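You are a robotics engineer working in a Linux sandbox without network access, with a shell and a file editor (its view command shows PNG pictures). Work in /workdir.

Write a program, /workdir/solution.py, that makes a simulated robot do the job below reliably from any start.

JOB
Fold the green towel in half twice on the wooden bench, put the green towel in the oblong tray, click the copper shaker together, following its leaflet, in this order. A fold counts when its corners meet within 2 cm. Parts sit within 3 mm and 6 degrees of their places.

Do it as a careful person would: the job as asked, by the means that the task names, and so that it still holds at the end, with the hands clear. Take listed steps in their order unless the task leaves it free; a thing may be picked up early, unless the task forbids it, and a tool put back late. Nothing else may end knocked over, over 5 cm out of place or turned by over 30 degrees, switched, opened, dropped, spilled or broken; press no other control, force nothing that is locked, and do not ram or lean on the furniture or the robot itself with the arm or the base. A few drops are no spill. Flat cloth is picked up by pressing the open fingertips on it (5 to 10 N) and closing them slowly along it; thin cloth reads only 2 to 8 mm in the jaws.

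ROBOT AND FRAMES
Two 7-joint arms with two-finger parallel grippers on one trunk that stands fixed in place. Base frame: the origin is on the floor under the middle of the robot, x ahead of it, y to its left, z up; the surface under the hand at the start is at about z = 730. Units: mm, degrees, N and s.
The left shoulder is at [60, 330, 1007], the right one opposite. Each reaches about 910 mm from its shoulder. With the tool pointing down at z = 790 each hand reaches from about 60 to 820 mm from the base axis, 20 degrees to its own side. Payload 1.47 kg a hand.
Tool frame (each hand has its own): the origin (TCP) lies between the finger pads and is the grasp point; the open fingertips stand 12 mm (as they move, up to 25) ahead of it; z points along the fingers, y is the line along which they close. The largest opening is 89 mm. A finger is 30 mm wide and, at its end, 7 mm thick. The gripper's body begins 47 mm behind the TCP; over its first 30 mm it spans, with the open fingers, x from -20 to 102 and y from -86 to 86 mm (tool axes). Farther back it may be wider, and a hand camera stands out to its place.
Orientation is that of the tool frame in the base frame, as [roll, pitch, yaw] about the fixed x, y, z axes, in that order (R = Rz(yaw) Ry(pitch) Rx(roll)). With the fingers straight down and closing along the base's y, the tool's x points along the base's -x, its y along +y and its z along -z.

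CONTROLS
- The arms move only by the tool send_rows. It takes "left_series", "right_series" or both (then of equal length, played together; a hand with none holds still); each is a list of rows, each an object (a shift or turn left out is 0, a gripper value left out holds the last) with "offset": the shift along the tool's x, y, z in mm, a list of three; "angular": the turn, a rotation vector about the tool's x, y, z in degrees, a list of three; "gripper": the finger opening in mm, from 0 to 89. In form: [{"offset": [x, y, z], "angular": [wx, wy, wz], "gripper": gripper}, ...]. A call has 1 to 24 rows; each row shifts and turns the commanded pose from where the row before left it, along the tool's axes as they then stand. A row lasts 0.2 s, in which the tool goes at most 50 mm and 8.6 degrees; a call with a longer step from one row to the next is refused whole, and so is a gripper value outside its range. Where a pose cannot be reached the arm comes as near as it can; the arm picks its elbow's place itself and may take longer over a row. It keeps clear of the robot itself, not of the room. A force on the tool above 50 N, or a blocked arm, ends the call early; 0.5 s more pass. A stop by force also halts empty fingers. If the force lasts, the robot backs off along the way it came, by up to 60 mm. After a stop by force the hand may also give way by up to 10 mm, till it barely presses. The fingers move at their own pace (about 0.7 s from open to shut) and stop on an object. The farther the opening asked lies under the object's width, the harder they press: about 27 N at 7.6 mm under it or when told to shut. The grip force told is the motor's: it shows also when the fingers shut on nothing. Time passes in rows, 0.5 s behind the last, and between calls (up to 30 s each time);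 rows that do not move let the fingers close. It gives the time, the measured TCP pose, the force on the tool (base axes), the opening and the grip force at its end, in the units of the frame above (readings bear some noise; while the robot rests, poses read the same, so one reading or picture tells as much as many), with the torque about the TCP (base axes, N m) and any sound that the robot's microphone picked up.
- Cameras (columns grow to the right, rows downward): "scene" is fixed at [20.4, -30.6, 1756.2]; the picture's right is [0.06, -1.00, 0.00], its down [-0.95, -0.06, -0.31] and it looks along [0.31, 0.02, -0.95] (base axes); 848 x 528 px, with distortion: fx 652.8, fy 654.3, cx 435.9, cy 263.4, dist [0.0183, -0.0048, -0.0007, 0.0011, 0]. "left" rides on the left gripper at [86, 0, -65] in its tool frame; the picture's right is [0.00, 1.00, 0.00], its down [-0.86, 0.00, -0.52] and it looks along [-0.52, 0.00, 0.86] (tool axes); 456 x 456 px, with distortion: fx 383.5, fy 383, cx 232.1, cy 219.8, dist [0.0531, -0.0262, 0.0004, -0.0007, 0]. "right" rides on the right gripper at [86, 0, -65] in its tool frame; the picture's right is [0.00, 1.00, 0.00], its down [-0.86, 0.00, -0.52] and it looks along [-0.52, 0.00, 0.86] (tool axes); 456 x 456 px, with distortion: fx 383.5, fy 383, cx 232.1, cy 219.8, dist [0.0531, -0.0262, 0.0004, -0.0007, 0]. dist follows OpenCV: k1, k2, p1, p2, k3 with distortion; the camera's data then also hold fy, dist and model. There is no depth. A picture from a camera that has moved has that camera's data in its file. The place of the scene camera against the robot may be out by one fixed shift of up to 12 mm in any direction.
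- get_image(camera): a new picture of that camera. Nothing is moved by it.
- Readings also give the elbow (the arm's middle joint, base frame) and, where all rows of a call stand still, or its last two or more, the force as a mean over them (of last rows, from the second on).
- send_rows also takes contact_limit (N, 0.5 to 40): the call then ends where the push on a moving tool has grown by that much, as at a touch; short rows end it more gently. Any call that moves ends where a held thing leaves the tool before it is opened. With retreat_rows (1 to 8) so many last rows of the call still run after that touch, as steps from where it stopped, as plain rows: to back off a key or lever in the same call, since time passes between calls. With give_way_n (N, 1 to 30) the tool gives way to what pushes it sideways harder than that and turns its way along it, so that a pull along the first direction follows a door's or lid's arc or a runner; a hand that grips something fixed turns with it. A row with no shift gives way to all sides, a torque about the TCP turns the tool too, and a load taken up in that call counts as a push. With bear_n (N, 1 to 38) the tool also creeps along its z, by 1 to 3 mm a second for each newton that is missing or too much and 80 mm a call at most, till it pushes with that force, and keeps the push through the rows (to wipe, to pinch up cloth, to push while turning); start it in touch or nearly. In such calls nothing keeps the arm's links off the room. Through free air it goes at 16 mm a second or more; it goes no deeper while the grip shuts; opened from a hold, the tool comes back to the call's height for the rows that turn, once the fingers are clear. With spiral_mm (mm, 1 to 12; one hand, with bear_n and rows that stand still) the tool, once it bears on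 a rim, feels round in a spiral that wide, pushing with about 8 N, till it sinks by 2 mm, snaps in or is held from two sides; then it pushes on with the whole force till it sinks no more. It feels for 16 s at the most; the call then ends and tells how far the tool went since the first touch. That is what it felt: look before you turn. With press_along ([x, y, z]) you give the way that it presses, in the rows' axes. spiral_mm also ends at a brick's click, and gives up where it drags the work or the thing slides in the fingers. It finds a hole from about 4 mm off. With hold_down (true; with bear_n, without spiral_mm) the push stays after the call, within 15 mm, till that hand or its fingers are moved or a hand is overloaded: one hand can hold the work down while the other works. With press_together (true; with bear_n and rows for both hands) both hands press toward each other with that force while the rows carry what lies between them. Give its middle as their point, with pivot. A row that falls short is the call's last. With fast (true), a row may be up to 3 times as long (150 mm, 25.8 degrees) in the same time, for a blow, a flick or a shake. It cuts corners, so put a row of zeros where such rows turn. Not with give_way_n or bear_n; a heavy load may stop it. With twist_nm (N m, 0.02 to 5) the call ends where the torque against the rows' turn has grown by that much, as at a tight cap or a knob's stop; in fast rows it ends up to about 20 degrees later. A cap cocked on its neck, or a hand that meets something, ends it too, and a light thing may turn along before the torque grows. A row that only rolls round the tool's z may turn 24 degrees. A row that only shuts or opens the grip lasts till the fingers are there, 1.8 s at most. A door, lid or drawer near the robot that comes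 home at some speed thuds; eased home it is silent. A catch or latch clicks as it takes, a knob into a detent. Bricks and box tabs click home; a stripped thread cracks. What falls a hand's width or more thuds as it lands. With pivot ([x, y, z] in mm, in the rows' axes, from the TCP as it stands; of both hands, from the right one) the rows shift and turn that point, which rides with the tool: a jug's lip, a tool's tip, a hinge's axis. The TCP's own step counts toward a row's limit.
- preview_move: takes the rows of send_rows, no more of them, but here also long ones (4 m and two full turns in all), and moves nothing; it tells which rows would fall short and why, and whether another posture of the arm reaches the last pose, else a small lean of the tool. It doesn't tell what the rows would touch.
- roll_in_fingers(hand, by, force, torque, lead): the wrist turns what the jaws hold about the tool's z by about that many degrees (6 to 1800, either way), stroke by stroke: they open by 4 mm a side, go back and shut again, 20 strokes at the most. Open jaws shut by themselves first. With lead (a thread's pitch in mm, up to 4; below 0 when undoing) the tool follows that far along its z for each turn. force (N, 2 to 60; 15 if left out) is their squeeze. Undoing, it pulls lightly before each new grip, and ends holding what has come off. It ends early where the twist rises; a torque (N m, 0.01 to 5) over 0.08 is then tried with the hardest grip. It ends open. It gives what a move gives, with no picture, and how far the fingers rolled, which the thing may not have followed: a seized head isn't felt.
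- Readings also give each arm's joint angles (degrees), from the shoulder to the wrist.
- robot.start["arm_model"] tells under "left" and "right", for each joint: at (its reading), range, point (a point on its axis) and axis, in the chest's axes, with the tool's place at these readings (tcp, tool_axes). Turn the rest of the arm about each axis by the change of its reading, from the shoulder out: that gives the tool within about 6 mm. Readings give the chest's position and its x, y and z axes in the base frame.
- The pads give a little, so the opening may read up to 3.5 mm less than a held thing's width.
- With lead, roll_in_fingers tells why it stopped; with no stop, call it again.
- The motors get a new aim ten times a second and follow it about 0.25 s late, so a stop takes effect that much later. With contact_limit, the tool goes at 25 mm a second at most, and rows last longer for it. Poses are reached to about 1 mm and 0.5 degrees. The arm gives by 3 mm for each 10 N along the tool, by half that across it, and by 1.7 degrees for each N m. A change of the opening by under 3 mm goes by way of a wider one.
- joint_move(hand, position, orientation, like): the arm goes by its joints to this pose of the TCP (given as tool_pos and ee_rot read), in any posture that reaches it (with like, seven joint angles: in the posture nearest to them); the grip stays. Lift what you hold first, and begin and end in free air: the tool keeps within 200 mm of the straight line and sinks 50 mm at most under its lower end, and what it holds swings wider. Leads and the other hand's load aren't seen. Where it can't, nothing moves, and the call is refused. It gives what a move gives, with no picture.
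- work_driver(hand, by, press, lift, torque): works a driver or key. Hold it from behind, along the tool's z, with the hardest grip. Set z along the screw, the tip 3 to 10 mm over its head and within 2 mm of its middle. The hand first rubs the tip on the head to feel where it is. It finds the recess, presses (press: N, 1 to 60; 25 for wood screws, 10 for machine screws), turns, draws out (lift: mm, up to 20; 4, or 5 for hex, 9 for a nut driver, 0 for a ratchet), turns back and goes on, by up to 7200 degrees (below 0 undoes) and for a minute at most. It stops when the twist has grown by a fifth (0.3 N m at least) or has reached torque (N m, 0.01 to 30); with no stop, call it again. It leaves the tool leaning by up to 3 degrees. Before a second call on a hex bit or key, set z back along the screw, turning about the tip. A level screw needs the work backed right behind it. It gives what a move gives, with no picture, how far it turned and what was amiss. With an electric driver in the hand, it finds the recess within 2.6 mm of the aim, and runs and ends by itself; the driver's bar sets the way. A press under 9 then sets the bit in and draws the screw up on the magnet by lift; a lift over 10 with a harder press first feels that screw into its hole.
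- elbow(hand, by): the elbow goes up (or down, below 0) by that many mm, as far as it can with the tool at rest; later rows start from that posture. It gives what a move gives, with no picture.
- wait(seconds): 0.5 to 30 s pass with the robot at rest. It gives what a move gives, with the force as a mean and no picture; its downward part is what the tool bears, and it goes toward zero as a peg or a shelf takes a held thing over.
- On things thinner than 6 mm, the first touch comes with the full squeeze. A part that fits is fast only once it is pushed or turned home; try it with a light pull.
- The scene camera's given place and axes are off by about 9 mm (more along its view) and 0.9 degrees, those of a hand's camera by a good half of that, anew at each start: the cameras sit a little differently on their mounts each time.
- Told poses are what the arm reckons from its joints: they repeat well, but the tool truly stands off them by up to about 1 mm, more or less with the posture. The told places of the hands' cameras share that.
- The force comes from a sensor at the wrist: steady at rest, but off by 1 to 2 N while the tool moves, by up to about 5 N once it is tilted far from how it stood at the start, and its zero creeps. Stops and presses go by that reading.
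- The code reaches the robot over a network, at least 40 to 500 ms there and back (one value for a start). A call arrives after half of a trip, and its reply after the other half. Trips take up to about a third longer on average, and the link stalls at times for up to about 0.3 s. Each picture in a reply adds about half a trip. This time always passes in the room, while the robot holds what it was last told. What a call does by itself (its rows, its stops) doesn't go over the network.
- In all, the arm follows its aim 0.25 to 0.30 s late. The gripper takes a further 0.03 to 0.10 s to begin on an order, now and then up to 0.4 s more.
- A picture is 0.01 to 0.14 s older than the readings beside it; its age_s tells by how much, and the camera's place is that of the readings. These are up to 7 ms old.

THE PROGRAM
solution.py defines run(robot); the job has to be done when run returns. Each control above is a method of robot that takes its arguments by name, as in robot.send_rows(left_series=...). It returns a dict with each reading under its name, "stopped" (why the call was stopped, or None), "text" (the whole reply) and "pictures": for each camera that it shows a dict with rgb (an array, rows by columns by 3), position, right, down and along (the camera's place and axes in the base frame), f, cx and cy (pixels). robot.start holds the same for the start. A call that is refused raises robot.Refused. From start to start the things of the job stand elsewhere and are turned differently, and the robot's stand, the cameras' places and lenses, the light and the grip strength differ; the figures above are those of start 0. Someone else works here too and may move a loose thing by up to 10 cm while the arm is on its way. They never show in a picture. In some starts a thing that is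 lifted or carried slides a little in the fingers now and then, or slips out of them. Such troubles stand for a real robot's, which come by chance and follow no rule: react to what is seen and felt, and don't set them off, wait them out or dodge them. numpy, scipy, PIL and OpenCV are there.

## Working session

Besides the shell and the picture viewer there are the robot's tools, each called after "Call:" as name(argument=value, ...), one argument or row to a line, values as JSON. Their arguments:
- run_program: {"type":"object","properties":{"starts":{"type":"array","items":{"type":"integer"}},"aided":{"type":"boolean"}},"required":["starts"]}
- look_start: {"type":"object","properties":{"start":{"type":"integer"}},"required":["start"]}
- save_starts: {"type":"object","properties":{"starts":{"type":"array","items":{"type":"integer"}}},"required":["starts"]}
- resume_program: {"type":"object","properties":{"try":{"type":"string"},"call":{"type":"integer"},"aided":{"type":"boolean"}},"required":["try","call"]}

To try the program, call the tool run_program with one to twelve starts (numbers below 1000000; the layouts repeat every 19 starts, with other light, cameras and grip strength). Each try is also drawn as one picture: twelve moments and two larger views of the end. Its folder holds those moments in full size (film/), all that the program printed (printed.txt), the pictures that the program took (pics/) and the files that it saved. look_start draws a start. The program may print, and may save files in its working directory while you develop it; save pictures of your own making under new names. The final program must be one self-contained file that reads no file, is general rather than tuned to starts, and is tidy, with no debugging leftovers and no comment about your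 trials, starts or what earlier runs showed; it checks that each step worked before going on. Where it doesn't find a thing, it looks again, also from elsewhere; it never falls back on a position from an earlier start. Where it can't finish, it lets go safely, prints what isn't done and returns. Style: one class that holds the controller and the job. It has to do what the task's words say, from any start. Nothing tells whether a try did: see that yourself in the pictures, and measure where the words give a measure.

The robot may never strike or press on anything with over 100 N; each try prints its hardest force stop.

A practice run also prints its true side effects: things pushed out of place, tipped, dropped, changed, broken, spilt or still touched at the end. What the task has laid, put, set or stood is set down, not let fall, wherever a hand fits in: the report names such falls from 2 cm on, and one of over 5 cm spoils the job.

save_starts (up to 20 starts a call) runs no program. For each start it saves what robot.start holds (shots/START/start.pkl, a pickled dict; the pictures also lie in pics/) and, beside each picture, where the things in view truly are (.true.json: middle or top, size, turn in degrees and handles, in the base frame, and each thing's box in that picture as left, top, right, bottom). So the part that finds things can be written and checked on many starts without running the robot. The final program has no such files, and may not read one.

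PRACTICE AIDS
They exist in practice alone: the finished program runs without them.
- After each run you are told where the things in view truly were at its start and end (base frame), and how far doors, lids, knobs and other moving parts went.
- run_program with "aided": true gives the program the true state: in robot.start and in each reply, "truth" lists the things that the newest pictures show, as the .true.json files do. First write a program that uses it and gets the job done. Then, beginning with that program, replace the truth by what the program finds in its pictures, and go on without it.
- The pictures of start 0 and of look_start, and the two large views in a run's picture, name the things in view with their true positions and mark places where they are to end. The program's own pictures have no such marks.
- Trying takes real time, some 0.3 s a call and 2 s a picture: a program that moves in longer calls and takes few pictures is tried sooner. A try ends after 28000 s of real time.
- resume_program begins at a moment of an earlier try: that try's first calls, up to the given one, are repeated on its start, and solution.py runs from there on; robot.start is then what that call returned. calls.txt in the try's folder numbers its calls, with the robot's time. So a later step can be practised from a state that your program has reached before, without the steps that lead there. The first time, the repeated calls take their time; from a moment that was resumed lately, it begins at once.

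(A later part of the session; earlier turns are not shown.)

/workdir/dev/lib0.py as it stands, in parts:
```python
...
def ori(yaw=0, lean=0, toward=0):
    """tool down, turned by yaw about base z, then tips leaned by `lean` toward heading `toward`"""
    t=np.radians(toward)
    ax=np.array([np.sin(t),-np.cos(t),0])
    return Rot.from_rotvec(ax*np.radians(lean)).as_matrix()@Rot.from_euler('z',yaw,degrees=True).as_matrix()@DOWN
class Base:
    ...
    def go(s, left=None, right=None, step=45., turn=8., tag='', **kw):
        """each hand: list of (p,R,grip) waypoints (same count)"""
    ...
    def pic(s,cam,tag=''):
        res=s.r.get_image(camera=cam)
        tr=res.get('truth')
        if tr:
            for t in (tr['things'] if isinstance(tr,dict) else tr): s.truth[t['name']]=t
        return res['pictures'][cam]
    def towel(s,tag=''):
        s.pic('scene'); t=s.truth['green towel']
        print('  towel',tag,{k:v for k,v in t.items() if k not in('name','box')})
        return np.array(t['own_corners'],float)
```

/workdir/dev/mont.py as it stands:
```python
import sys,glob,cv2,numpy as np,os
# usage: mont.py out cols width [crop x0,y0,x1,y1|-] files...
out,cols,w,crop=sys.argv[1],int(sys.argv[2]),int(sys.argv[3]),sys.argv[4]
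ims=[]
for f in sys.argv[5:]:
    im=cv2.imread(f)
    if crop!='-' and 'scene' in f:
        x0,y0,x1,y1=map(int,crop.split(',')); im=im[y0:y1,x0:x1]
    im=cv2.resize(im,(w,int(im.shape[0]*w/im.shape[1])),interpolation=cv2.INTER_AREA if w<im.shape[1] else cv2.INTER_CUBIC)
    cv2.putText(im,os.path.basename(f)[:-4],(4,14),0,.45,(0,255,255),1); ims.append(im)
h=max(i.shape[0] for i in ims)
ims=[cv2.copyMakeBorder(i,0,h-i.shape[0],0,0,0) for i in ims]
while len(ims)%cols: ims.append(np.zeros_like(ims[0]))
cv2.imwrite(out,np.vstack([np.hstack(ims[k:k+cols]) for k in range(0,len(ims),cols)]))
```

View /workdir/my/a.png

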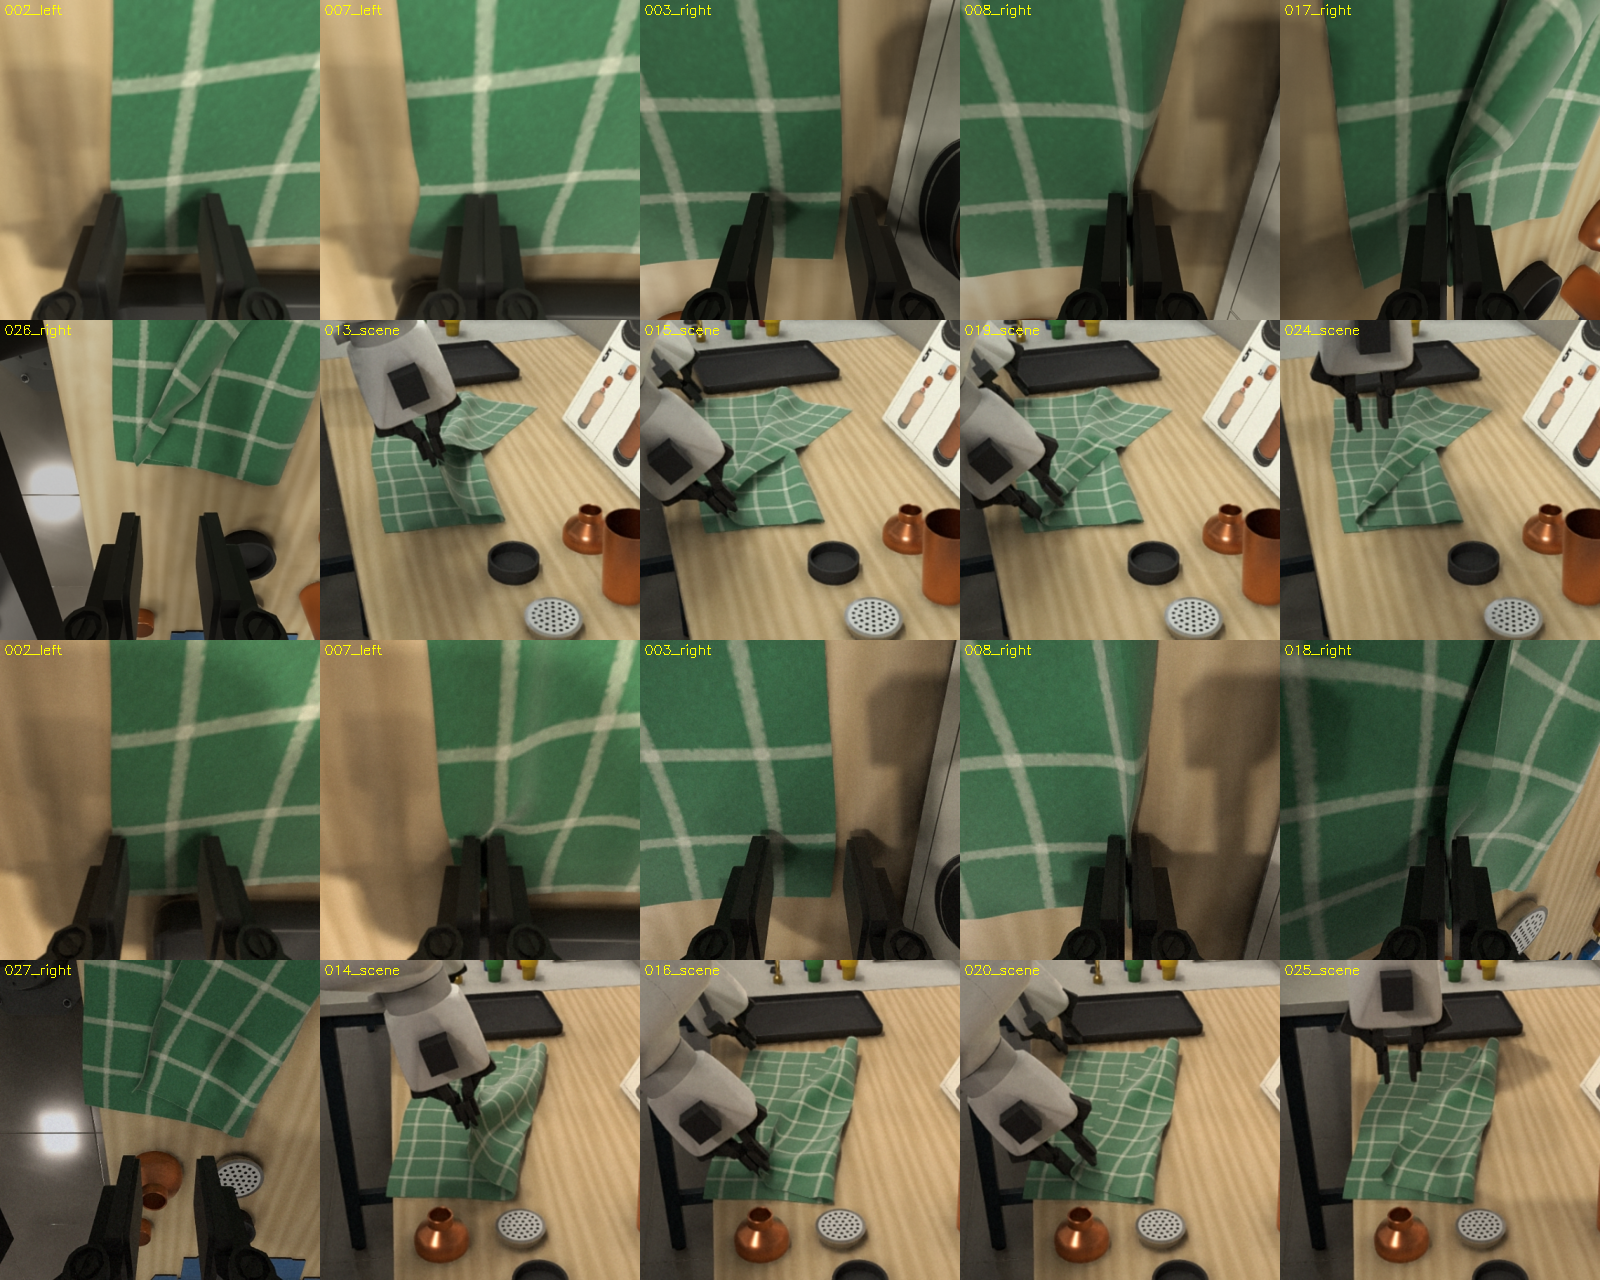

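Call:
save_starts(
  starts=[19,20,21,22,23,24,25,26,27,28,29,30,31,32,33,34,35,36,37,52],
)

```text
shots/19: start.pkl, pics/000_scene.true.json, pics/000_right.true.json, pics/000_left.true.json
shots/20: start.pkl, pics/000_scene.true.json, pics/000_right.true.json, pics/000_left.true.json
shots/21: start.pkl, pics/000_scene.true.json, pics/000_right.true.json, pics/000_left.true.json
shots/22: start.pkl, pics/000_scene.true.json, pics/000_right.true.json, pics/000_left.true.json
shots/23: start.pkl, pics/000_scene.true.json, pics/000_right.true.json, pics/000_left.true.json
shots/24: start.pkl, pics/000_scene.true.json, pics/000_right.true.json, pics/000_left.true.json
shots/25: start.pkl, pics/000_scene.true.json, pics/000_right.true.json, pics/000_left.true.json
shots/26: start.pkl, pics/000_scene.true.json, pics/000_right.true.json, pics/000_left.true.json
shots/27: start.pkl, pics/000_scene.true.json, pics/000_right.true.json, pics/000_left.true.json
shots/28: start.pkl, pics/000_scene.true.json, pics/000_right.true.json, pics/000_left.true.json
shots/29: start.pkl, pics/000_scene.true.json, pics/000_right.true.json, pics/000_left.true.json
shots/30: start.pkl, pics/000_scene.true.json, pics/000_right.true.json, pics/000_left.true.json
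shots/31: start.pkl, pics/000_scene.true.json, pics/000_right.true.json, pics/000_left.true.json
shots/32: start.pkl, pics/000_scene.true.json, pics/000_right.true.json, pics/000_left.true.json
shots/33: start.pkl, pics/000_scene.true.json, pics/000_right.true.json, pics/000_left.true.json
shots/34: start.pkl, pics/000_scene.true.json, pics/000_right.true.json, pics/000_left.true.json
shots/35: start.pkl, pics/000_scene.true.json, pics/000_right.true.json, pics/000_left.true.json
shots/36: start.pkl, pics/000_scene.true.json, pics/000_right.true.json, pics/000_left.true.json
shots/37: start.pkl, pics/000_scene.true.json, pics/000_right.true.json, pics/000_left.true.json
shots/52: start.pkl, pics/000_scene.true.json, pics/000_right.true.json, pics/000_left.true.json
```

```bash
cd /workdir; python3 -c "
import json,pickle,numpy as np
for i in list(range(19,38))+[52]:
    T={}
    for c in ('scene','left','right'):
        for t in json.load(open(f'shots/{i}/pics/000_{c}.true.json'))['things']: T[t['name']]=t
    s=pickle.load(open(f'shots/{i}/start.pkl','rb'))
    P=s['pictures']
    print(i,i%19,s['left_tool_pos'],P['scene']['position'],P['scene']['f'],P['left']['f'],P['left']['rgb'].shape,T['green towel']['centre'],T['shaker tin']['centre'],P['scene']['rgb'].mean((0,1)).round())
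"
```

```text
19 0 [516.1, 18.4, 1018.4] [ 186.6 -140.2 1779. ] 539.2 383.5 (456, 456, 3) [405.0, 29.0, 731.0] [443.0, -345.0, 774.0] [104.  98.  87.]
20 1 [459.2, 59.1, 992.5] [ 253.2 -188.2 1760.2] 642.8 383.5 (456, 456, 3) [537.0, 39.0, 731.0] [654.0, -279.0, 774.0] [111. 106.  96.]
21 2 [496.8, 87.3, 1006.8] [ 245.3    4.8 1809.2] 643.8 383.5 (456, 456, 3) [505.0, 29.0, 731.0] [456.0, -364.0, 774.0] [101.  98.  86.]
22 3 [461.9, 24.3, 1011.0] [ 349.3   -8.2 1810.2] 519.4 383.5 (456, 456, 3) [616.0, -54.0, 731.0] [680.0, -458.0, 774.0] [117. 104.  86.]
23 4 [390.9, 26.8, 1046.7] [ 154.8  156.2 1791.1] 702.2 383.5 (456, 456, 3) [455.0, 29.0, 731.0] [525.0, -385.0, 774.0] [111. 115. 105.]
24 5 [390.1, 34.1, 1057.7] [ 217.5   80.4 1778.5] 606.5 383.5 (456, 456, 3) [517.0, 37.0, 731.0] [540.0, -371.0, 774.0] [104.  97.  84.]
25 6 [389.6, 36.1, 1069.5] [  19.4  -99.3 1795.6] 718.0 383.5 (456, 456, 3) [421.0, 38.0, 731.0] [287.0, -370.0, 774.0] [89. 84. 72.]
26 7 [444.5, 130.6, 1019.8] [ 123.7  266.9 2123.7] 718.0 383.5 (456, 456, 3) [520.0, 128.0, 731.0] [571.0, -295.0, 774.0] [105.  99.  85.]
27 8 [462.3, -21.3, 1003.5] [ 269.1  -76.  1792.9] 718.0 383.5 (456, 456, 3) [605.0, -71.0, 731.0] [494.0, -433.0, 774.0] [114. 109.  89.]
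28 9 [445.4, 125.6, 1024.7] [ 285.9  289.1 1762.4] 465.3 383.5 (456, 456, 3) [534.0, 84.0, 731.0] [545.0, -310.0, 774.0] [139. 129. 107.]
29 10 [445.6, 125.3, 1016.1] [ 123.8 -122.6 1756.7] 589.8 383.5 (456, 456, 3) [451.0, 96.0, 731.0] [436.0, -315.0, 774.0] [133. 125. 106.]
30 11 [446.9, 119.2, 994.6] [ 187.8   -5.3 1816.7] 539.8 383.5 (456, 456, 3) [455.0, 79.0, 731.0] [576.0, -190.0, 774.0] [136. 133. 115.]
31 12 [459.1, 58.1, 1011.8] [ 220.    61.6 1755.7] 610.1 383.5 (456, 456, 3) [628.0, -33.0, 731.0] [471.0, -272.0, 774.0] [124. 116.  98.]
32 13 [497.2, 7.8, 1002.6] [ 352.4  156.5 1788.8] 429.7 383.5 (456, 456, 3) [610.0, -12.0, 731.0] [642.0, -427.0, 774.0] [107.  96.  79.]
33 14 [446.4, 122.6, 992.8] [ 125.   -31.7 1780.9] 718.0 383.5 (456, 456, 3) [457.0, 92.0, 731.0] [519.0, -294.0, 774.0] [101.  97.  81.]
34 15 [496.6, 80.6, 1041.4] [ 217.4   71.2 1803.9] 653.6 383.5 (456, 456, 3) [585.0, 38.0, 731.0] [548.0, -342.0, 774.0] [109. 104.  87.]
35 16 [440.4, 142.9, 1015.7] [ 261.4   83.  1811.5] 591.9 383.5 (456, 456, 3) [505.0, 129.0, 731.0] [456.0, -278.0, 774.0] [144. 133. 116.]
36 17 [457.9, 66.5, 1007.1] [ 294.3   31.6 1832.8] 524.9 383.5 (456, 456, 3) [568.0, -44.0, 731.0] [736.0, -310.0, 774.0] [112. 110.  97.]
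37 18 [439.6, 144.9, 1010.2] [ 322.9   55.8 1812.5] 718.0 383.5 (456, 456, 3) [543.0, 72.0, 731.0] [570.0, -189.0, 774.0] [155. 145. 116.]
52 14 [457.1, 72.8, 1015.5] [ 164.5 -110.8 1760.3] 641.4 383.5 (456, 456, 3) [457.0, 92.0, 731.0] [519.0, -294.0, 774.0] [123. 126. 113.]
```

```bash
cd /workdir/dev; cat > ids.py <<'EOF'
import pickle,glob,os
d={}
for f in glob.glob('/workdir/shots/*/start.pkl'):
    s=pickle.load(open(f,'rb')); d[tuple(int(round(v)) for v in s['pictures']['scene']['position'])]=int(f.split('/')[-2])
print('IDS =',d)
print('''def start_id(robot):
    return IDS.get(tuple(int(round(v)) for v in robot.start['pictures']['scene']['position']),-1) if 'scene' in robot.start['pictures'] else -1
import builtins
_LOG=open('log.txt','w')
def print(*a): builtins.print(*a,file=_LOG,flush=True)
''')
EOF
python3 ids.py > ids_gen.py
cat > e3.py <<'EOF'
up=lambda p,z:np.array([p[0],p[1],z],float)
def unit(v): v=np.array([v[0],v[1],0.]); return v/np.linalg.norm(v)
def pinch(s,jobs,G,off=4,force=7):
    """jobs: hand -> (edge point, outward normal, yaw)"""
    g={h:e+n*(off-G/2) for h,(e,n,y) in jobs.items()}
    s.go(**{h:[(up(g[h]-[30,0,0],880),ori(jobs[h][2]),G),(up(g[h],800),None,G),(up(g[h],762),None,G)] for h in jobs},tag='above')
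    s.go(**{h:[(None,None,G)]*8 for h in jobs},bear_n=force,tag='bear')
    gs=list(np.arange(G-4,0,-4))+[0,0,0]
    s.go(**{h:[(s.cmd[h][0]-jobs[h][1]*(G-g)/2,None,g) for g in gs] for h in jobs},bear_n=force,tag='pinch')
    s.go(**{h:[(s.cmd[h][0]+[0,0,4],None,0),(None,None,0),(None,None,0)] for h in jobs},tag='ease')
def arc(a,b,f,yaw,H,lean,zend):
    th=np.pi*min(f,.99999)
    p=(a+b)/2+(a-b)/2*np.cos(th); p[2]=733+H*np.sin(th)**1.3+zend*f
    d=a-b
    R=ori(yaw,lean*np.clip(2*f-1,0,1),np.degrees(np.arctan2(d[1],d[0])))
    return (p-25*R[:,2],R)
def run(robot):
    s=Base(robot); k=start_id(robot)
    V={14:dict(lean=0,G=32,inset=30,G2=40),1:dict(lean=30,G=32,inset=30,G2=40),2:dict(lean=0,G=26,inset=18,G2=32),5:dict(lean=0,G=32,inset=70,G2=50)}[k]
    print(k,V)
    C=np.array(s.truth['green towel']['own_corners'])
    c=C.mean(0)
    idx=lambda sx,sy: np.argmax((C[:,0]-c[0])*sx+(C[:,1]-c[1])*sy)
    FL,FR,NL,NR=idx(1,1),idx(1,-1),idx(-1,1),idx(-1,-1)
    G=V['G']; I=np.array([0,V['inset'],0]); X=np.array([1.,0,0]); Y=np.array([0,1.,0])
    pinch(s,{'left':(C[FL]-I,X,90),'right':(C[FR]+I,X,-90)},G)
    C=s.towel('pinched')
    al,ar=s.cmd['left'][0].copy(),s.cmd['right'][0].copy()
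    tl=C[NL]+X*(G-4)-I; tr=C[NR]+X*(G-4)+I
    for fs in ([.08,.16,.25,.33,.42,.5],[.58,.67,.75,.83,.92,1]):
        s.go(left=[arc(al,tl,f,90,100,V['lean'],10) for f in fs],right=[arc(ar,tr,f,-90,100,V['lean'],10) for f in fs],step=20,tag='arc')
        s.towel()
    s.pic('right')
    W=lambda h:[(s.cmd[h][0]+[-12,0,0],None,26)]
    s.go(left=W('left'),right=W('right'),step=6,tag='open')
    s.pic('right')
    W=lambda h:[(s.cmd[h][0]+[-20,0,4],None),(s.cmd[h][0]+[-40,0,20],None),(s.cmd[h][0]+[-40,0,40],None)]
    s.go(left=W('left'),right=W('right'),step=10,tag='out')
    s.go(left=[(up(tl+[70,60,0],950),ori(90))],right=[(up(tr+[70,-30,0],900),ori(-90))],tag='up')
    C=s.towel('fold1'); s.pic('left'); s.pic('right')
    # second fold, right to left with the right hand
    G=V['G2']
    s.go(left=[([450,480,980],ori(45))],tag='away')
    e=(C[NR]+C[FR])/2+X*65; e[1]=min(C[NR][1],C[FR][1])
    pinch(s,{'right':(e,-Y,0)},G)
    C=s.towel('pinched2'); s.pic('right')
    a=s.cmd['right'][0].copy(); t=(C[NL]+C[FL])/2+X*65-Y*(G-4)
    for fs in ([.08,.16,.25,.33,.42,.5],[.58,.67,.75,.83,.92,1]):
        s.go(right=[arc(a,t,f,0,155,0,14) for f in fs],step=20,tag='arc')
        s.towel(); s.pic('right')
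    s.go(right=[(s.cmd['right'][0]+[0,14,0],None,32)],step=6,tag='open')
    p=s.cmd['right'][0]
    s.go(right=[(p+[0,25,4],None),(p+[0,45,20],None),(p+[0,45,40],None)],step=10,tag='out')
    s.go(right=[(up(p+[-40,-80,0],950),None)])
    s.pic('right')
    s.go(right=[([420,-330,980],None)])
    C=s.towel('fold2')
EOF
cat lib0.py ids_gen.py e3.py > ../solution.py
```

```text
(no output)
```

Call:
run_program(
  starts=[14,1,2,5],
  aided=true,
)

```text
start 14: the program ran to its end; ended at 56 s after 36 calls; force stops 0; side effects: none; picture: runs/005_start14/film.png
truly, at the start (base frame, mm): green towel middle [457.0, 92.0, 731.0], its own corners [[616.0, 305.0, 731.0], [316.0, 311.0, 731.0], [305.0, -112.0, 731.0], [604.0, -117.0, 732.0]], 100% lying open; wooden bench top [549.0, -201.0, 730.0], turned 90.0 degrees; tray top [491.0, 415.0, 734.0], turned -89.0 degrees; shaker boot middle [418.0, -222.0, 739.0], turned -20.0 degrees; shaker tin middle [519.0, -294.0, 774.0], turned 166.0 degrees; strainer middle [425.0, -321.0, 737.0], turned 69.0 degrees; shaker dome middle [523.0, -195.0, 751.0], turned -98.0 degrees; shaker cap middle [303.0, -345.0, 739.0], turned -48.0 degrees; blue box inner wall middle [428.0, -401.0, 731.0], turned to 0.0 degrees (shut 90.0, open 0.0); blue box wall top middle [428.0, -428.0, 731.0], turned to -0.0 degrees (shut 90.0, open 0.0); blue box front wall middle [428.0, -455.0, 731.0], turned to -0.0 degrees (shut 90.0, open 0.0); blue box right front ear middle [313.0, -454.0, 731.0], turned to -0.0 degrees (shut 90.0, open 0.0); blue box left front ear middle [544.0, -454.0, 731.0], turned to -0.0 degrees (shut 90.0, open 0.0); brandy middle [612.0, -380.0, 739.0], turned -90.0 degrees
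truly, at the end (base frame, mm): green towel middle [377.0, 156.0, 741.0], its own corners [[310.0, 304.0, 746.0], [319.0, 305.0, 731.0], [309.0, 97.0, 750.0], [311.0, 169.0, 733.0]], 29% lying open; tray top [491.0, 415.0, 734.0], turned -89.0 degrees; shaker tin middle [519.0, -294.0, 774.0], turned 166.0 degrees; strainer middle [425.0, -321.0, 737.0], turned 69.0 degrees; oblong tray middle [491.0, 415.0, 740.0], turned -89.0 degrees; ring handle middle [405.0, 630.0, 760.0], turned 90.0 degrees; yellow shot cup middle [570.0, 630.0, 758.0], turned 90.0 degrees; blue shot cup middle [490.0, 705.0, 758.0], turned 90.0 degrees; cover ring middle [405.0, 705.0, 736.0], turned 90.0 degrees; blue box middle [428.0, -566.0, 731.0], turned -180.0 degrees; blue box front wall middle [428.0, -455.0, 731.0], turned to -0.0 degrees (shut 90.0, open 0.0); blue box right side middle [313.0, -566.0, 731.0], turned to 0.0 degrees (shut 90.0, open 0.0); blue box wall top middle [428.0, -428.0, 731.0], turned to -0.0 degrees (shut 90.0, open 0.0); blue box right front ear middle [313.0, -454.0, 731.0], turned to -0.0 degrees (shut 90.0, open 0.0); blue box left side middle [544.0, -566.0, 731.0], turned to 0.0 degrees (shut 90.0, open 0.0); blue box inner wall middle [428.0, -401.0, 731.0], turned to 0.0 degrees (shut 90.0, open 0.0)
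truly, parts that move: blue box inner wall turns from 90 (shut) to 0 (open) degrees: 0 at the start, 0 to 0 on the way, 0 at the end; blue box wall top turns from 90 (shut) to 0 (open) degrees: -0 at the start, -0 to -0 on the way, -0 at the end; blue box front wall turns from 90 (shut) to 0 (open) degrees: -0 at the start, -0 to -0 on the way, -0 at the end; blue box right front ear turns from 90 (shut) to 0 (open) degrees: -0 at the start, -0 to -0 on the way, -0 at the end; blue box left front ear turns from 90 (shut) to 0 (open) degrees: -0 at the start, -0 to -0 on the way, -0 at the end; blue box right side turns from 90 (shut) to 0 (open) degrees: 0 at the start, 0 to 0 on the way, 0 at the end; blue box left side turns from 90 (shut) to 0 (open) degrees: 0 at the start, 0 to 0 on the way, 0 at the end

start 1: the program ran to its end; ended at 53 s after 36 calls; force stops 0; side effects: none; picture: runs/005_start1/film.png
truly, at the start (base frame, mm): green towel middle [537.0, 39.0, 731.0], its own corners [[690.0, 255.0, 731.0], [390.0, 253.0, 731.0], [390.0, -170.0, 731.0], [690.0, -166.0, 732.0]], 100% lying open; wooden bench top [649.0, -251.0, 730.0], turned 90.0 degrees; tray top [541.0, 354.0, 734.0], turned -89.0 degrees; shaker boot middle [499.0, -354.0, 739.0], turned -81.0 degrees; shaker tin middle [654.0, -279.0, 774.0], turned 81.0 degrees; strainer middle [495.0, -266.0, 737.0], turned -4.0 degrees; shaker dome middle [405.0, -267.0, 751.0], turned -80.0 degrees; shaker cap middle [381.0, -362.0, 739.0], turned -176.0 degrees; blue box inner wall middle [528.0, -451.0, 731.0], turned to 0.0 degrees (shut 90.0, open 0.0); blue box wall top middle [528.0, -478.0, 731.0], turned to -0.0 degrees (shut 90.0, open 0.0); blue box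 front wall middle [528.0, -505.0, 731.0], turned to -0.0 degrees (shut 90.0, open 0.0); blue box right front ear middle [413.0, -504.0, 731.0], turned to -0.0 degrees (shut 90.0, open 0.0); brandy middle [712.0, -429.0, 739.0], turned -90.0 degrees; blue box left front ear middle [644.0, -504.0, 731.0], turned to -0.0 degrees (shut 90.0, open 0.0); oblong tray middle [541.0, 354.0, 740.0], turned -89.0 degrees; curacao middle [712.0, -534.0, 739.0], turned -90.0 degrees
truly, at the end (base frame, mm): green towel middle [468.0, 108.0, 740.0], its own corners [[402.0, 243.0, 746.0], [408.0, 246.0, 731.0], [406.0, 62.0, 742.0], [404.0, 87.0, 747.0]], 27% lying open; wooden bench top [649.0, -251.0, 730.0], turned 90.0 degrees; tray top [541.0, 354.0, 734.0], turned -89.0 degrees; shaker boot middle [499.0, -354.0, 739.0], turned -81.0 degrees; shaker tin middle [654.0, -279.0, 774.0], turned 81.0 degrees; strainer middle [495.0, -266.0, 737.0], turned -4.0 degrees; shaker dome middle [405.0, -267.0, 751.0], turned -80.0 degrees; shaker cap middle [381.0, -362.0, 739.0], turned -176.0 degrees; ring handle middle [505.0, 580.0, 760.0], turned 90.0 degrees; oblong tray middle [541.0, 354.0, 740.0], turned -89.0 degrees; cover ring middle [505.0, 655.0, 736.0], turned 90.0 degrees; yellow shot cup middle [670.0, 580.0, 758.0], turned 90.0 degrees; blue box right front ear middle [413.0, -504.0, 731.0], turned to -0.0 degrees (shut 90.0, open 0.0); foot collar middle [505.0, 730.0, 745.0], turned 90.0 degrees; blue box wall top middle [528.0, -478.0, 731.0], turned to -0.0 degrees (shut 90.0, open 0.0); blue box front wall middle [528.0, -505.0, 731.0], turned to -0.0 degrees (shut 90.0, open 0.0)
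truly, parts that move: blue box inner wall turns from 90 (shut) to 0 (open) degrees: 0 at the start, 0 to 0 on the way, 0 at the end; blue box wall top turns from 90 (shut) to 0 (open) degrees: -0 at the start, -0 to -0 on the way, -0 at the end; blue box front wall turns from 90 (shut) to 0 (open) degrees: -0 at the start, -0 to -0 on the way, -0 at the end; blue box right front ear turns from 90 (shut) to 0 (open) degrees: -0 at the start, -0 to -0 on the way, -0 at the end; blue box left front ear turns from 90 (shut) to 0 (open) degrees: -0 at the start, -0 to -0 on the way, -0 at the end

start 2: the program ran to its end; ended at 51 s after 36 calls; force stops 0; side effects: none; picture: runs/005_start2/film.png
truly, at the start (base frame, mm): green towel middle [505.0, 29.0, 731.0], its own corners [[663.0, 244.0, 731.0], [362.0, 247.0, 731.0], [354.0, -176.0, 731.0], [654.0, -179.0, 732.0]], 100% lying open; wooden bench top [599.0, -251.0, 730.0], turned 90.0 degrees; shaker boot middle [463.0, -249.0, 739.0], turned -140.0 degrees; shaker tin middle [456.0, -364.0, 774.0], turned 99.0 degrees; strainer middle [349.0, -268.0, 737.0], turned 23.0 degrees; shaker dome middle [591.0, -318.0, 751.0], turned -44.0 degrees; shaker cap middle [616.0, -224.0, 739.0], turned 118.0 degrees; blue box inner wall middle [478.0, -451.0, 731.0], turned to 0.0 degrees (shut 90.0, open 0.0); blue box wall top middle [478.0, -478.0, 731.0], turned to -0.0 degrees (shut 90.0, open 0.0); blue box right front ear middle [363.0, -504.0, 731.0], turned to -0.0 degrees (shut 90.0, open 0.0); blue box front wall middle [478.0, -505.0, 731.0], turned to -0.0 degrees (shut 90.0, open 0.0); blue box left front ear middle [594.0, -504.0, 731.0], turned to -0.0 degrees (shut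 90.0, open 0.0); blue box right side middle [363.0, -616.0, 731.0], turned to 0.0 degrees (shut 90.0, open 0.0); brandy middle [662.0, -429.0, 739.0], turned -90.0 degrees; blue box middle [478.0, -616.0, 731.0], turned -180.0 degrees
truly, at the end (base frame, mm): green towel middle [526.0, 90.0, 737.0], its own corners [[666.0, 241.0, 731.0], [366.0, 241.0, 731.0], [544.0, -13.0, 742.0], [659.0, 122.0, 738.0]], 59% lying open; wooden bench top [599.0, -251.0, 730.0], turned 90.0 degrees; tray top [499.0, 364.0, 734.0], turned -93.0 degrees; shaker boot middle [463.0, -249.0, 739.0], turned -140.0 degrees; shaker tin middle [456.0, -364.0, 774.0], turned 99.0 degrees; strainer middle [349.0, -268.0, 737.0], turned 23.0 degrees; shaker dome middle [591.0, -318.0, 751.0], turned -44.0 degrees; shaker cap middle [616.0, -224.0, 739.0], turned 118.0 degrees; ring handle middle [455.0, 580.0, 760.0], turned 90.0 degrees; green shot cup middle [540.0, 580.0, 758.0], turned 90.0 degrees; oblong tray middle [499.0, 364.0, 740.0], turned -93.0 degrees; yellow shot cup middle [620.0, 580.0, 758.0], turned 90.0 degrees; cover ring middle [455.0, 655.0, 736.0], turned 90.0 degrees; red shot cup middle [620.0, 655.0, 758.0], turned 90.0 degrees; foot collar middle [455.0, 730.0, 745.0], turned 90.0 degrees; blue box right front ear middle [363.0, -504.0, 731.0], turned to -0.0 degrees (shut 90.0, open 0.0)
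truly, parts that move: blue box inner wall turns from 90 (shut) to 0 (open) degrees: 0 at the start, 0 to 0 on the way, 0 at the end; blue box wall top turns from 90 (shut) to 0 (open) degrees: -0 at the start, -0 to -0 on the way, -0 at the end; blue box right front ear turns from 90 (shut) to 0 (open) degrees: -0 at the start, -0 to -0 on the way, -0 at the end; blue box front wall turns from 90 (shut) to 0 (open) degrees: -0 at the start, -0 to -0 on the way, -0 at the end; blue box left front ear turns from 90 (shut) to 0 (open) degrees: -0 at the start, -0 to -0 on the way, -0 at the end; blue box right side turns from 90 (shut) to 0 (open) degrees: 0 at the start, 0 to 0 on the way, 0 at the end

start 5: the program ran to its end; ended at 54 s after 36 calls; force stops 0; side effects: none; picture: runs/005_start5/film.png
truly, at the start (base frame, mm): green towel middle [517.0, 37.0, 731.0], its own corners [[670.0, 255.0, 731.0], [370.0, 252.0, 731.0], [370.0, -171.0, 731.0], [670.0, -168.0, 732.0]], 100% lying open; wooden bench top [599.0, -251.0, 730.0], turned 90.0 degrees; tray top [504.0, 363.0, 734.0], turned -89.0 degrees; shaker boot middle [503.0, -258.0, 739.0], turned 57.0 degrees; shaker tin middle [540.0, -371.0, 774.0], turned 102.0 degrees; strainer middle [405.0, -259.0, 737.0], turned -152.0 degrees; shaker dome middle [603.0, -280.0, 751.0], turned 75.0 degrees; shaker cap middle [369.0, -358.0, 739.0], turned -136.0 degrees; blue box inner wall middle [478.0, -451.0, 731.0], turned to 0.0 degrees (shut 90.0, open 0.0); blue box wall top middle [478.0, -478.0, 731.0], turned to -0.0 degrees (shut 90.0, open 0.0); blue box right front ear middle [363.0, -504.0, 731.0], turned to -0.0 degrees (shut 90.0, open 0.0); blue box front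 wall middle [478.0, -505.0, 731.0], turned to -0.0 degrees (shut 90.0, open 0.0); blue box left front ear middle [594.0, -504.0, 731.0], turned to -0.0 degrees (shut 90.0, open 0.0); blue box right side middle [363.0, -616.0, 731.0], turned to 0.0 degrees (shut 90.0, open 0.0); blue box middle [478.0, -616.0, 731.0], turned -180.0 degrees; brandy middle [662.0, -429.0, 739.0], turned -90.0 degrees
truly, at the end (base frame, mm): green towel middle [517.0, 37.0, 731.0], its own corners [[670.0, 255.0, 731.0], [370.0, 252.0, 731.0], [370.0, -171.0, 731.0], [670.0, -168.0, 732.0]], 100% lying open; wooden bench top [599.0, -251.0, 730.0], turned 90.0 degrees; tray top [504.0, 363.0, 734.0], turned -89.0 degrees; shaker boot middle [503.0, -258.0, 739.0], turned 57.0 degrees; shaker tin middle [540.0, -371.0, 774.0], turned 102.0 degrees; strainer middle [405.0, -259.0, 737.0], turned -152.0 degrees; shaker dome middle [603.0, -280.0, 751.0], turned 75.0 degrees; blue box right side middle [363.0, -616.0, 731.0], turned to 0.0 degrees (shut 90.0, open 0.0); blue box middle [478.0, -616.0, 731.0], turned -180.0 degrees; blue box right front ear middle [363.0, -504.0, 731.0], turned to -0.0 degrees (shut 90.0, open 0.0); yellow shot cup middle [620.0, 580.0, 758.0], turned 90.0 degrees; blue box front wall middle [478.0, -505.0, 731.0], turned to -0.0 degrees (shut 90.0, open 0.0); blue box right back ear middle [363.0, -726.0, 731.0], turned to 0.0 degrees (shut 90.0, open 0.0); blue box wall top middle [478.0, -478.0, 731.0], turned to -0.0 degrees (shut 90.0, open 0.0); blue box back wall middle [478.0, -727.0, 731.0], turned to -0.0 degrees (shut 90.0, open 0.0); oblong tray middle [504.0, 363.0, 740.0], turned -89.0 degrees
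truly, parts that move: blue box inner wall turns from 90 (shut) to 0 (open) degrees: 0 at the start, 0 to 0 on the way, 0 at the end; blue box wall top turns from 90 (shut) to 0 (open) degrees: -0 at the start, -0 to -0 on the way, -0 at the end; blue box right front ear turns from 90 (shut) to 0 (open) degrees: -0 at the start, -0 to -0 on the way, -0 at the end; blue box front wall turns from 90 (shut) to 0 (open) degrees: -0 at the start, -0 to -0 on the way, -0 at the end; blue box left front ear turns from 90 (shut) to 0 (open) degrees: -0 at the start, -0 to -0 on the way, -0 at the end; blue box right side turns from 90 (shut) to 0 (open) degrees: 0 at the start, 0 to 0 on the way, 0 at the end; blue box left side turns from 90 (shut) to 0 (open) degrees: 0 at the start, 0 to 0 on the way, 0 at the end; blue box right back ear turns from 90 (shut) to 0 (open) degrees: 0 at the start, 0 to 0 on the way, 0 at the end
```

```bash
cd /workdir; ls runs/004_start14; for s in 14 1 2 5; do echo; cat runs/004_start$s/log.txt | sed -E "s/'centre.*'top_z'/top/; s/\[-?1[0-9.]+, -?[0-9.]+, -?[0-9.]+\] F/F/g; s/\.0\b//g" | grep -v -E '^\[(above|bear|open|out|up|away|)\]' | cut -c1-200; done
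```

```text
ls: cannot access 'runs/004_start14': No such file or directory
cat: runs/004_start14/log.txt: No such file or directory
cat: runs/004_start1/log.txt: No such file or directory
cat: runs/004_start2/log.txt: No such file or directory
cat: runs/004_start5/log.txt: No such file or directory
```

```bash
cd /workdir; cat > dev/last.sh <<'EOF'
#!/bin/bash
ls /workdir/runs | sed 's/_.*//' | sort | tail -1
EOF
cat > dev/lg.sh <<'EOF'
#!/bin/bash
# lg.sh exclude-regex
N=$(/workdir/dev/last.sh)
for d in /workdir/runs/${N}_*; do echo "#### $(basename $d)"; cat $d/log.txt $d/printed.txt 2>/dev/null | sed -E "s/'centre.*'top_z'/top/; s/'own_corners'/oc/; s/\[-?1[0-9.]+, -?[0-9.]+, -?[0-9.]+\] F/F/g; s/\.0\b//g; s/ stop=None//; s/, /,/g" | grep -v -E "${1:-zzzz}" | cut -c1-${2:-220}; done
EOF
chmod +x dev/*.sh; ls runs/005_start14; dev/lg.sh '^\[(above|open|out|up|away|arc|)\]'
```

```text
calls.txt
film
film.png
log.txt
pics
printed.txt
solution.py
#### 005_start1
1 {'lean': 30,'G': 32,'inset': 30,'G2': 40}
[bear] T=10 t=6.2 l [679.2,224.7,756] F[-1.6,0.1,7.2] w32 g1.2 | r [678.5,-135.5,756] F[-1.2,-0.2,7.4] w32.3 g1.1
[pinch] T=19 t=8.9 l [664.6,224.4,756.2] F[1.7,-0.4,6.6] w2.9 g6.9 | r [663.9,-135.2,756.1] F[1.7,0.5,6.3] w2.9 g9.8
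[ease] T=23 t=10.3 l [662.7,224.3,756.5] F[0.5,-0.2,2.9] w2.9 g7.5 | r [661.9,-135.7,756.2] F[0.8,0.6,2.4] w2.9 g9.8
  towel pinched {top: 747,oc: [[665,253,731],[395,251,731],[398,-172,731],[670,-161,735]],'lies_open': 0.97}
  towel  {top: 849,oc: [[544,251,834],[397,251,731],[395,-172,731],[552,-165,837]],'lies_open': 0.62}
  towel  {top: 753,oc: [[421,249,741],[406,250,731],[395,-172,731],[429,-169,746]],'lies_open': 0.5}
  towel fold1 {top: 747,oc: [[403,247,746],[409,250,731],[370,-170,731],[375,-169,746]],'lies_open': 0.52}
[bear] T=86 t=32.6 r [435.9,-154.6,756.1] F[-1,-0.4,7.2] w40 g0.3
[pinch] T=98 t=35.8 r [436.5,-135,757.9] F[-0.1,-1.9,7.4] w8.3 g11.3
[ease] T=104 t=37.1 r [435.7,-135,760.4] F[0.6,-0.1,2.1] w6.1 g4.3
  towel pinched2 {top: 755,oc: [[402,243,746],[408,246,731],[376,-142,742],[380,-138,744]],'lies_open': 0.48}
  towel  {top: 903,oc: [[402,243,746],[408,246,731],[437,-13,838],[395,19,882]],'lies_open': 0.3}
      right hand out of reach,approached as far as the arm can: row 6 (row 6: joint 1 at its end (1 is at the shoulder); short by 17 mm and 0 degrees)
  towel  {top: 885,oc: [[402,243,746],[408,246,731],[432,61,822],[402,89,862]],'lies_open': 0.26}
      right hand out of reach,approached as far as the arm can: row 1 (row 1: joint 1 at its end (1 is at the shoulder); short by 4 mm and 0 degrees)
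      right hand out of reach,approached as far as the arm can: row 1 (row 1: joint 1 at its end (1 is at the shoulder); short by 8 mm and 0 degrees)
  towel fold2 {top: 778,oc: [[402,243,746],[408,246,731],[406,62,742],[404,87,747]],'lies_open': 0.27}
#### 005_start14
14 {'lean': 0,'G': 32,'inset': 30,'G2': 40}
[bear] T=10 t=7 l [605.2,275.2,755.4] F[-1,-0.1,6.7] w31.9 g1.8 | r [593.2,-86.2,755.9] F[-0.7,0.2,6.6] w31.9 g0.8
[pinch] T=20 t=9.8 l [591.3,274.8,755.4] F[1.9,-0.4,6.4] w2.8 g13.5 | r [578.7,-86.2,756] F[0.4,-0.2,7.7] w2.8 g13.1
[ease] T=24 t=11.2 l [588.4,274.3,755.5] F[1,-0.3,2.4] w2.8 g13.8 | r [577,-86.4,756] F[0.9,0.3,2.3] w2.8 g13.8
  towel pinched {top: 747,oc: [[590,301,731],[325,311,731],[311,-112,731],[585,-111,735]],'lies_open': 0.95}
  towel  {top: 848,oc: [[470,304,834],[325,311,731],[310,-112,731],[465,-109,837]],'lies_open': 0.61}
  towel  {top: 754,oc: [[351,307,740],[318,303,731],[313,-112,731],[345,-108,742]],'lies_open': 0.48}
  towel fold1 {top: 747,oc: [[313,305,746],[318,305,731],[312,-112,731],[310,-110,746]],'lies_open': 0.5}
[bear] T=89 t=35.2 r [373,-96.1,755.3] F[-0.8,0.3,7] w40.3 g0.7
[pinch] T=100 t=38.5 r [373.9,-76.7,756.7] F[-0.1,-2.1,7.5] w3.7 g11.8
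[ease] T=106 t=39.9 r [372.7,-76.9,758.2] F[0.2,-0.2,0.2] w3.1 g10.6
  towel pinched2 {top: 754,oc: [[312,305,746],[318,305,731],[341,-99,742],[327,-104,754]],'lies_open': 0.48}
  towel  {top: 920,oc: [[312,305,746],[318,305,731],[341,76,901],[327,81,920]],'lies_open': 0.29}
      right hand out of reach,approached as far as the arm can: row 3 (row 3: joint 1 at its end (1 is at the shoulder); short by 14 mm and 0 degrees)
  towel  {top: 917,oc: [[312,305,746],[319,305,731],[342,103,898],[329,108,917]],'lies_open': 0.28}
      right hand out of reach,approached as far as the arm can: row 1 (row 1: joint 1 at its end (1 is at the shoulder); short by 4 mm and 0 degrees)
      right hand out of reach,approached as far as the arm can: row 1 (row 1: joint 1 at its end (1 is at the shoulder); short by 8 mm and 0 degrees)
  towel fold2 {top: 793,oc: [[310,304,746],[319,305,731],[309,97,750],[311,169,733]],'lies_open': 0.29}
#### 005_start2
2 {'lean': 0,'G': 26,'inset': 18,'G2': 32}
[bear] T=10 t=6.2 l [655.6,225,756.1] F[-1.5,0.5,7] w26 g1.5 | r [645.7,-161,756.4] F[-0.6,-1,6.6] w26 g1
[pinch] T=20 t=8.7 l [643.5,225,755.4] F[1.4,0.2,6.3] w0 g3 | r [634.3,-160.3,755.8] F[1.5,-0.1,6.7] w0 g6.3
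[ease] T=25 t=10.2 l [641.8,225.1,755.6] F[0.6,-0.5,2.9] w0 g3 | r [631.1,-161.2,756.2] F[0.7,0.6,2.4] w0 g5.9
  towel pinched {top: 738,oc: [[658,243,731],[367,247,731],[359,-176,731],[649,-176,731]],'lies_open': 1}
  towel  {top: 734,oc: [[665,242,731],[367,247,731],[359,-176,731],[657,-174,732]],'lies_open': 1}
  towel  {top: 734,oc: [[665,242,731],[367,247,731],[359,-176,731],[657,-174,732]],'lies_open': 1}
  towel fold1 {top: 734,oc: [[665,242,731],[367,247,731],[359,-176,731],[657,-174,732]],'lies_open': 1}
[bear] T=64 t=32.1 r [571.3,-164.1,755.8] F[-0.9,-0.8,7] w32 g0.2
[pinch] T=72 t=34.8 r [572.1,-148.9,755.9] F[0.7,-1.3,6.5] w2.8 g9.3
[ease] T=77 t=36.1 r [571.1,-149.1,756.1] F[0,-0.6,2.2] w2.8 g9
  towel pinched2 {top: 745,oc: [[667,240,731],[366,243,731],[370,-180,731],[650,-176,731]],'lies_open': 0.99}
  towel  {top: 903,oc: [[666,241,731],[366,241,731],[548,4,732],[649,14,869]],'lies_open': 0.59}
      right hand out of reach,approached as far as the arm can: row 2 (row 2: joint 1 at its end (1 is at the shoulder); short by 16 mm and 0 degrees)
  towel  {top: 901,oc: [[666,241,731],[366,241,731],[550,9,732],[649,28,867]],'lies_open': 0.58}
      right hand out of reach,approached as far as the arm can: row 1 (row 1: joint 1 at its end (1 is at the shoulder); short by 5 mm and 0 degrees)
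      right hand out of reach,approached as far as the arm can: row 1 (row 1: joint 1 at its end (1 is at the shoulder); short by 8 mm and 0 degrees)
  towel fold2 {top: 771,oc: [[666,241,731],[366,241,731],[544,-13,742],[659,122,738]],'lies_open': 0.59}
#### 005_start5
5 {'lean': 0,'G': 32,'inset': 70,'G2': 50}
      right hand out of reach,approached as far as the arm can: row 6 (row 6: joint 7 at its end (1 is at the shoulder); short by 24 mm and 6 degrees)
[bear] T=5 t=5.3 l [541.1,136.2,941] F[0.1,0,-0.2] w31.6 g0 | r [498.1,-253,908.3] F[0,-0.1,0.3] w31.6 g0.1
[pinch] T=7 t=7 l [538.9,136.3,938.2] F[0.1,-0.5,-0.2] w27.5 g0 | r [497.6,-252.8,909] F[0.1,0,0] w27.5 g0.1
      right hand out of reach,approached as far as the arm can: row 1 (row 1: joint 7 at its end (1 is at the shoulder); short by 2 mm and 0 degrees)
[ease] T=9 t=8.4 l [539.4,136.2,942.2] F[-0.2,-0.1,0] w0 g22.4 | r [497.9,-253.7,913.3] F[0.1,0.1,-0.1] w0 g22.4
  towel pinched {top: 732,oc: [[670,255,731],[370,252,731],[370,-171,731],[670,-168,732]],'lies_open': 1}
      right hand out of reach,approached as far as the arm can: row 1 (row 1: joint 7 at its end (1 is at the shoulder); short by 15 mm and 6 degrees)
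  towel  {top: 732,oc: [[670,255,731],[370,252,731],[370,-171,731],[670,-168,732]],'lies_open': 1}
      right hand out of reach,approached as far as the arm can: row 11 (row 11: joint 2,7 at its end (1 is at the shoulder); short by 17 mm and 1 degrees)
  towel  {top: 732,oc: [[670,255,731],[370,252,731],[370,-171,731],[670,-168,732]],'lies_open': 1}
      right hand out of reach,approached as far as the arm can: row 5 (row 5: joint 7 at its end (1 is at the shoulder); short by 12 mm and 0 degrees)
  towel fold1 {top: 732,oc: [[670,255,731],[370,252,731],[370,-171,731],[670,-168,732]],'lies_open': 1}
      left hand out of reach,approached as far as the arm can: row 6 (row 6: joint 7 at its end (1 is at the shoulder); short by 17 mm and 3 degrees)
[bear] T=38 t=31.5 r [555.5,-137.6,797] F[0.1,-0.1,0.2] w50 g0.1
[pinch] T=43 t=35.4 r [556,-112.7,764.9] F[0.2,-0.1,0.1] w0 g22.6
[ease] T=45 t=36.8 r [556.1,-113,768.8] F[0,-0.1,0] w0 g23
  towel pinched2 {top: 732,oc: [[670,255,731],[370,252,731],[370,-171,731],[670,-168,732]],'lies_open': 1}
      right hand out of reach,approached as far as the arm can: row 18 (row 18: joint 7 at its end (1 is at the shoulder); short by 15 mm and 0 degrees)
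  towel  {top: 732,oc: [[670,255,731],[370,252,731],[370,-171,731],[670,-168,732]],'lies_open': 1}
      right hand out of reach,approached as far as the arm can: row 1 (row 1: joint 7 at its end (1 is at the shoulder); short by 13 mm and 0 degrees)
  towel  {top: 732,oc: [[670,255,731],[370,252,731],[370,-171,731],[670,-168,732]],'lies_open': 1}
      right hand out of reach,approached as far as the arm can: row 1 (row 1: joint 7 at its end (1 is at the shoulder); short by 4 mm and 0 degrees)
      right hand out of reach,approached as far as the arm can: row 1 (row 1: joint 7 at its end (1 is at the shoulder); short by 7 mm and 0 degrees)
  towel fold2 {top: 732,oc: [[670,255,731],[370,252,731],[370,-171,731],[670,-168,732]],'lies_open': 1}
```

```bash
cd /workdir; python3 dev/mont.py my/a.png 6 280 250,100,600,450 $(ls runs/005_start14/pics/*_right.png | tail -n +2) $(ls runs/005_start14/pics/*_scene.png | tail -n 5)  $(ls runs/005_start1/pics/*_right.png | tail -n +2) $(ls runs/005_start1/pics/*_scene.png | tail -n 5)
```

```text
(no output)
```

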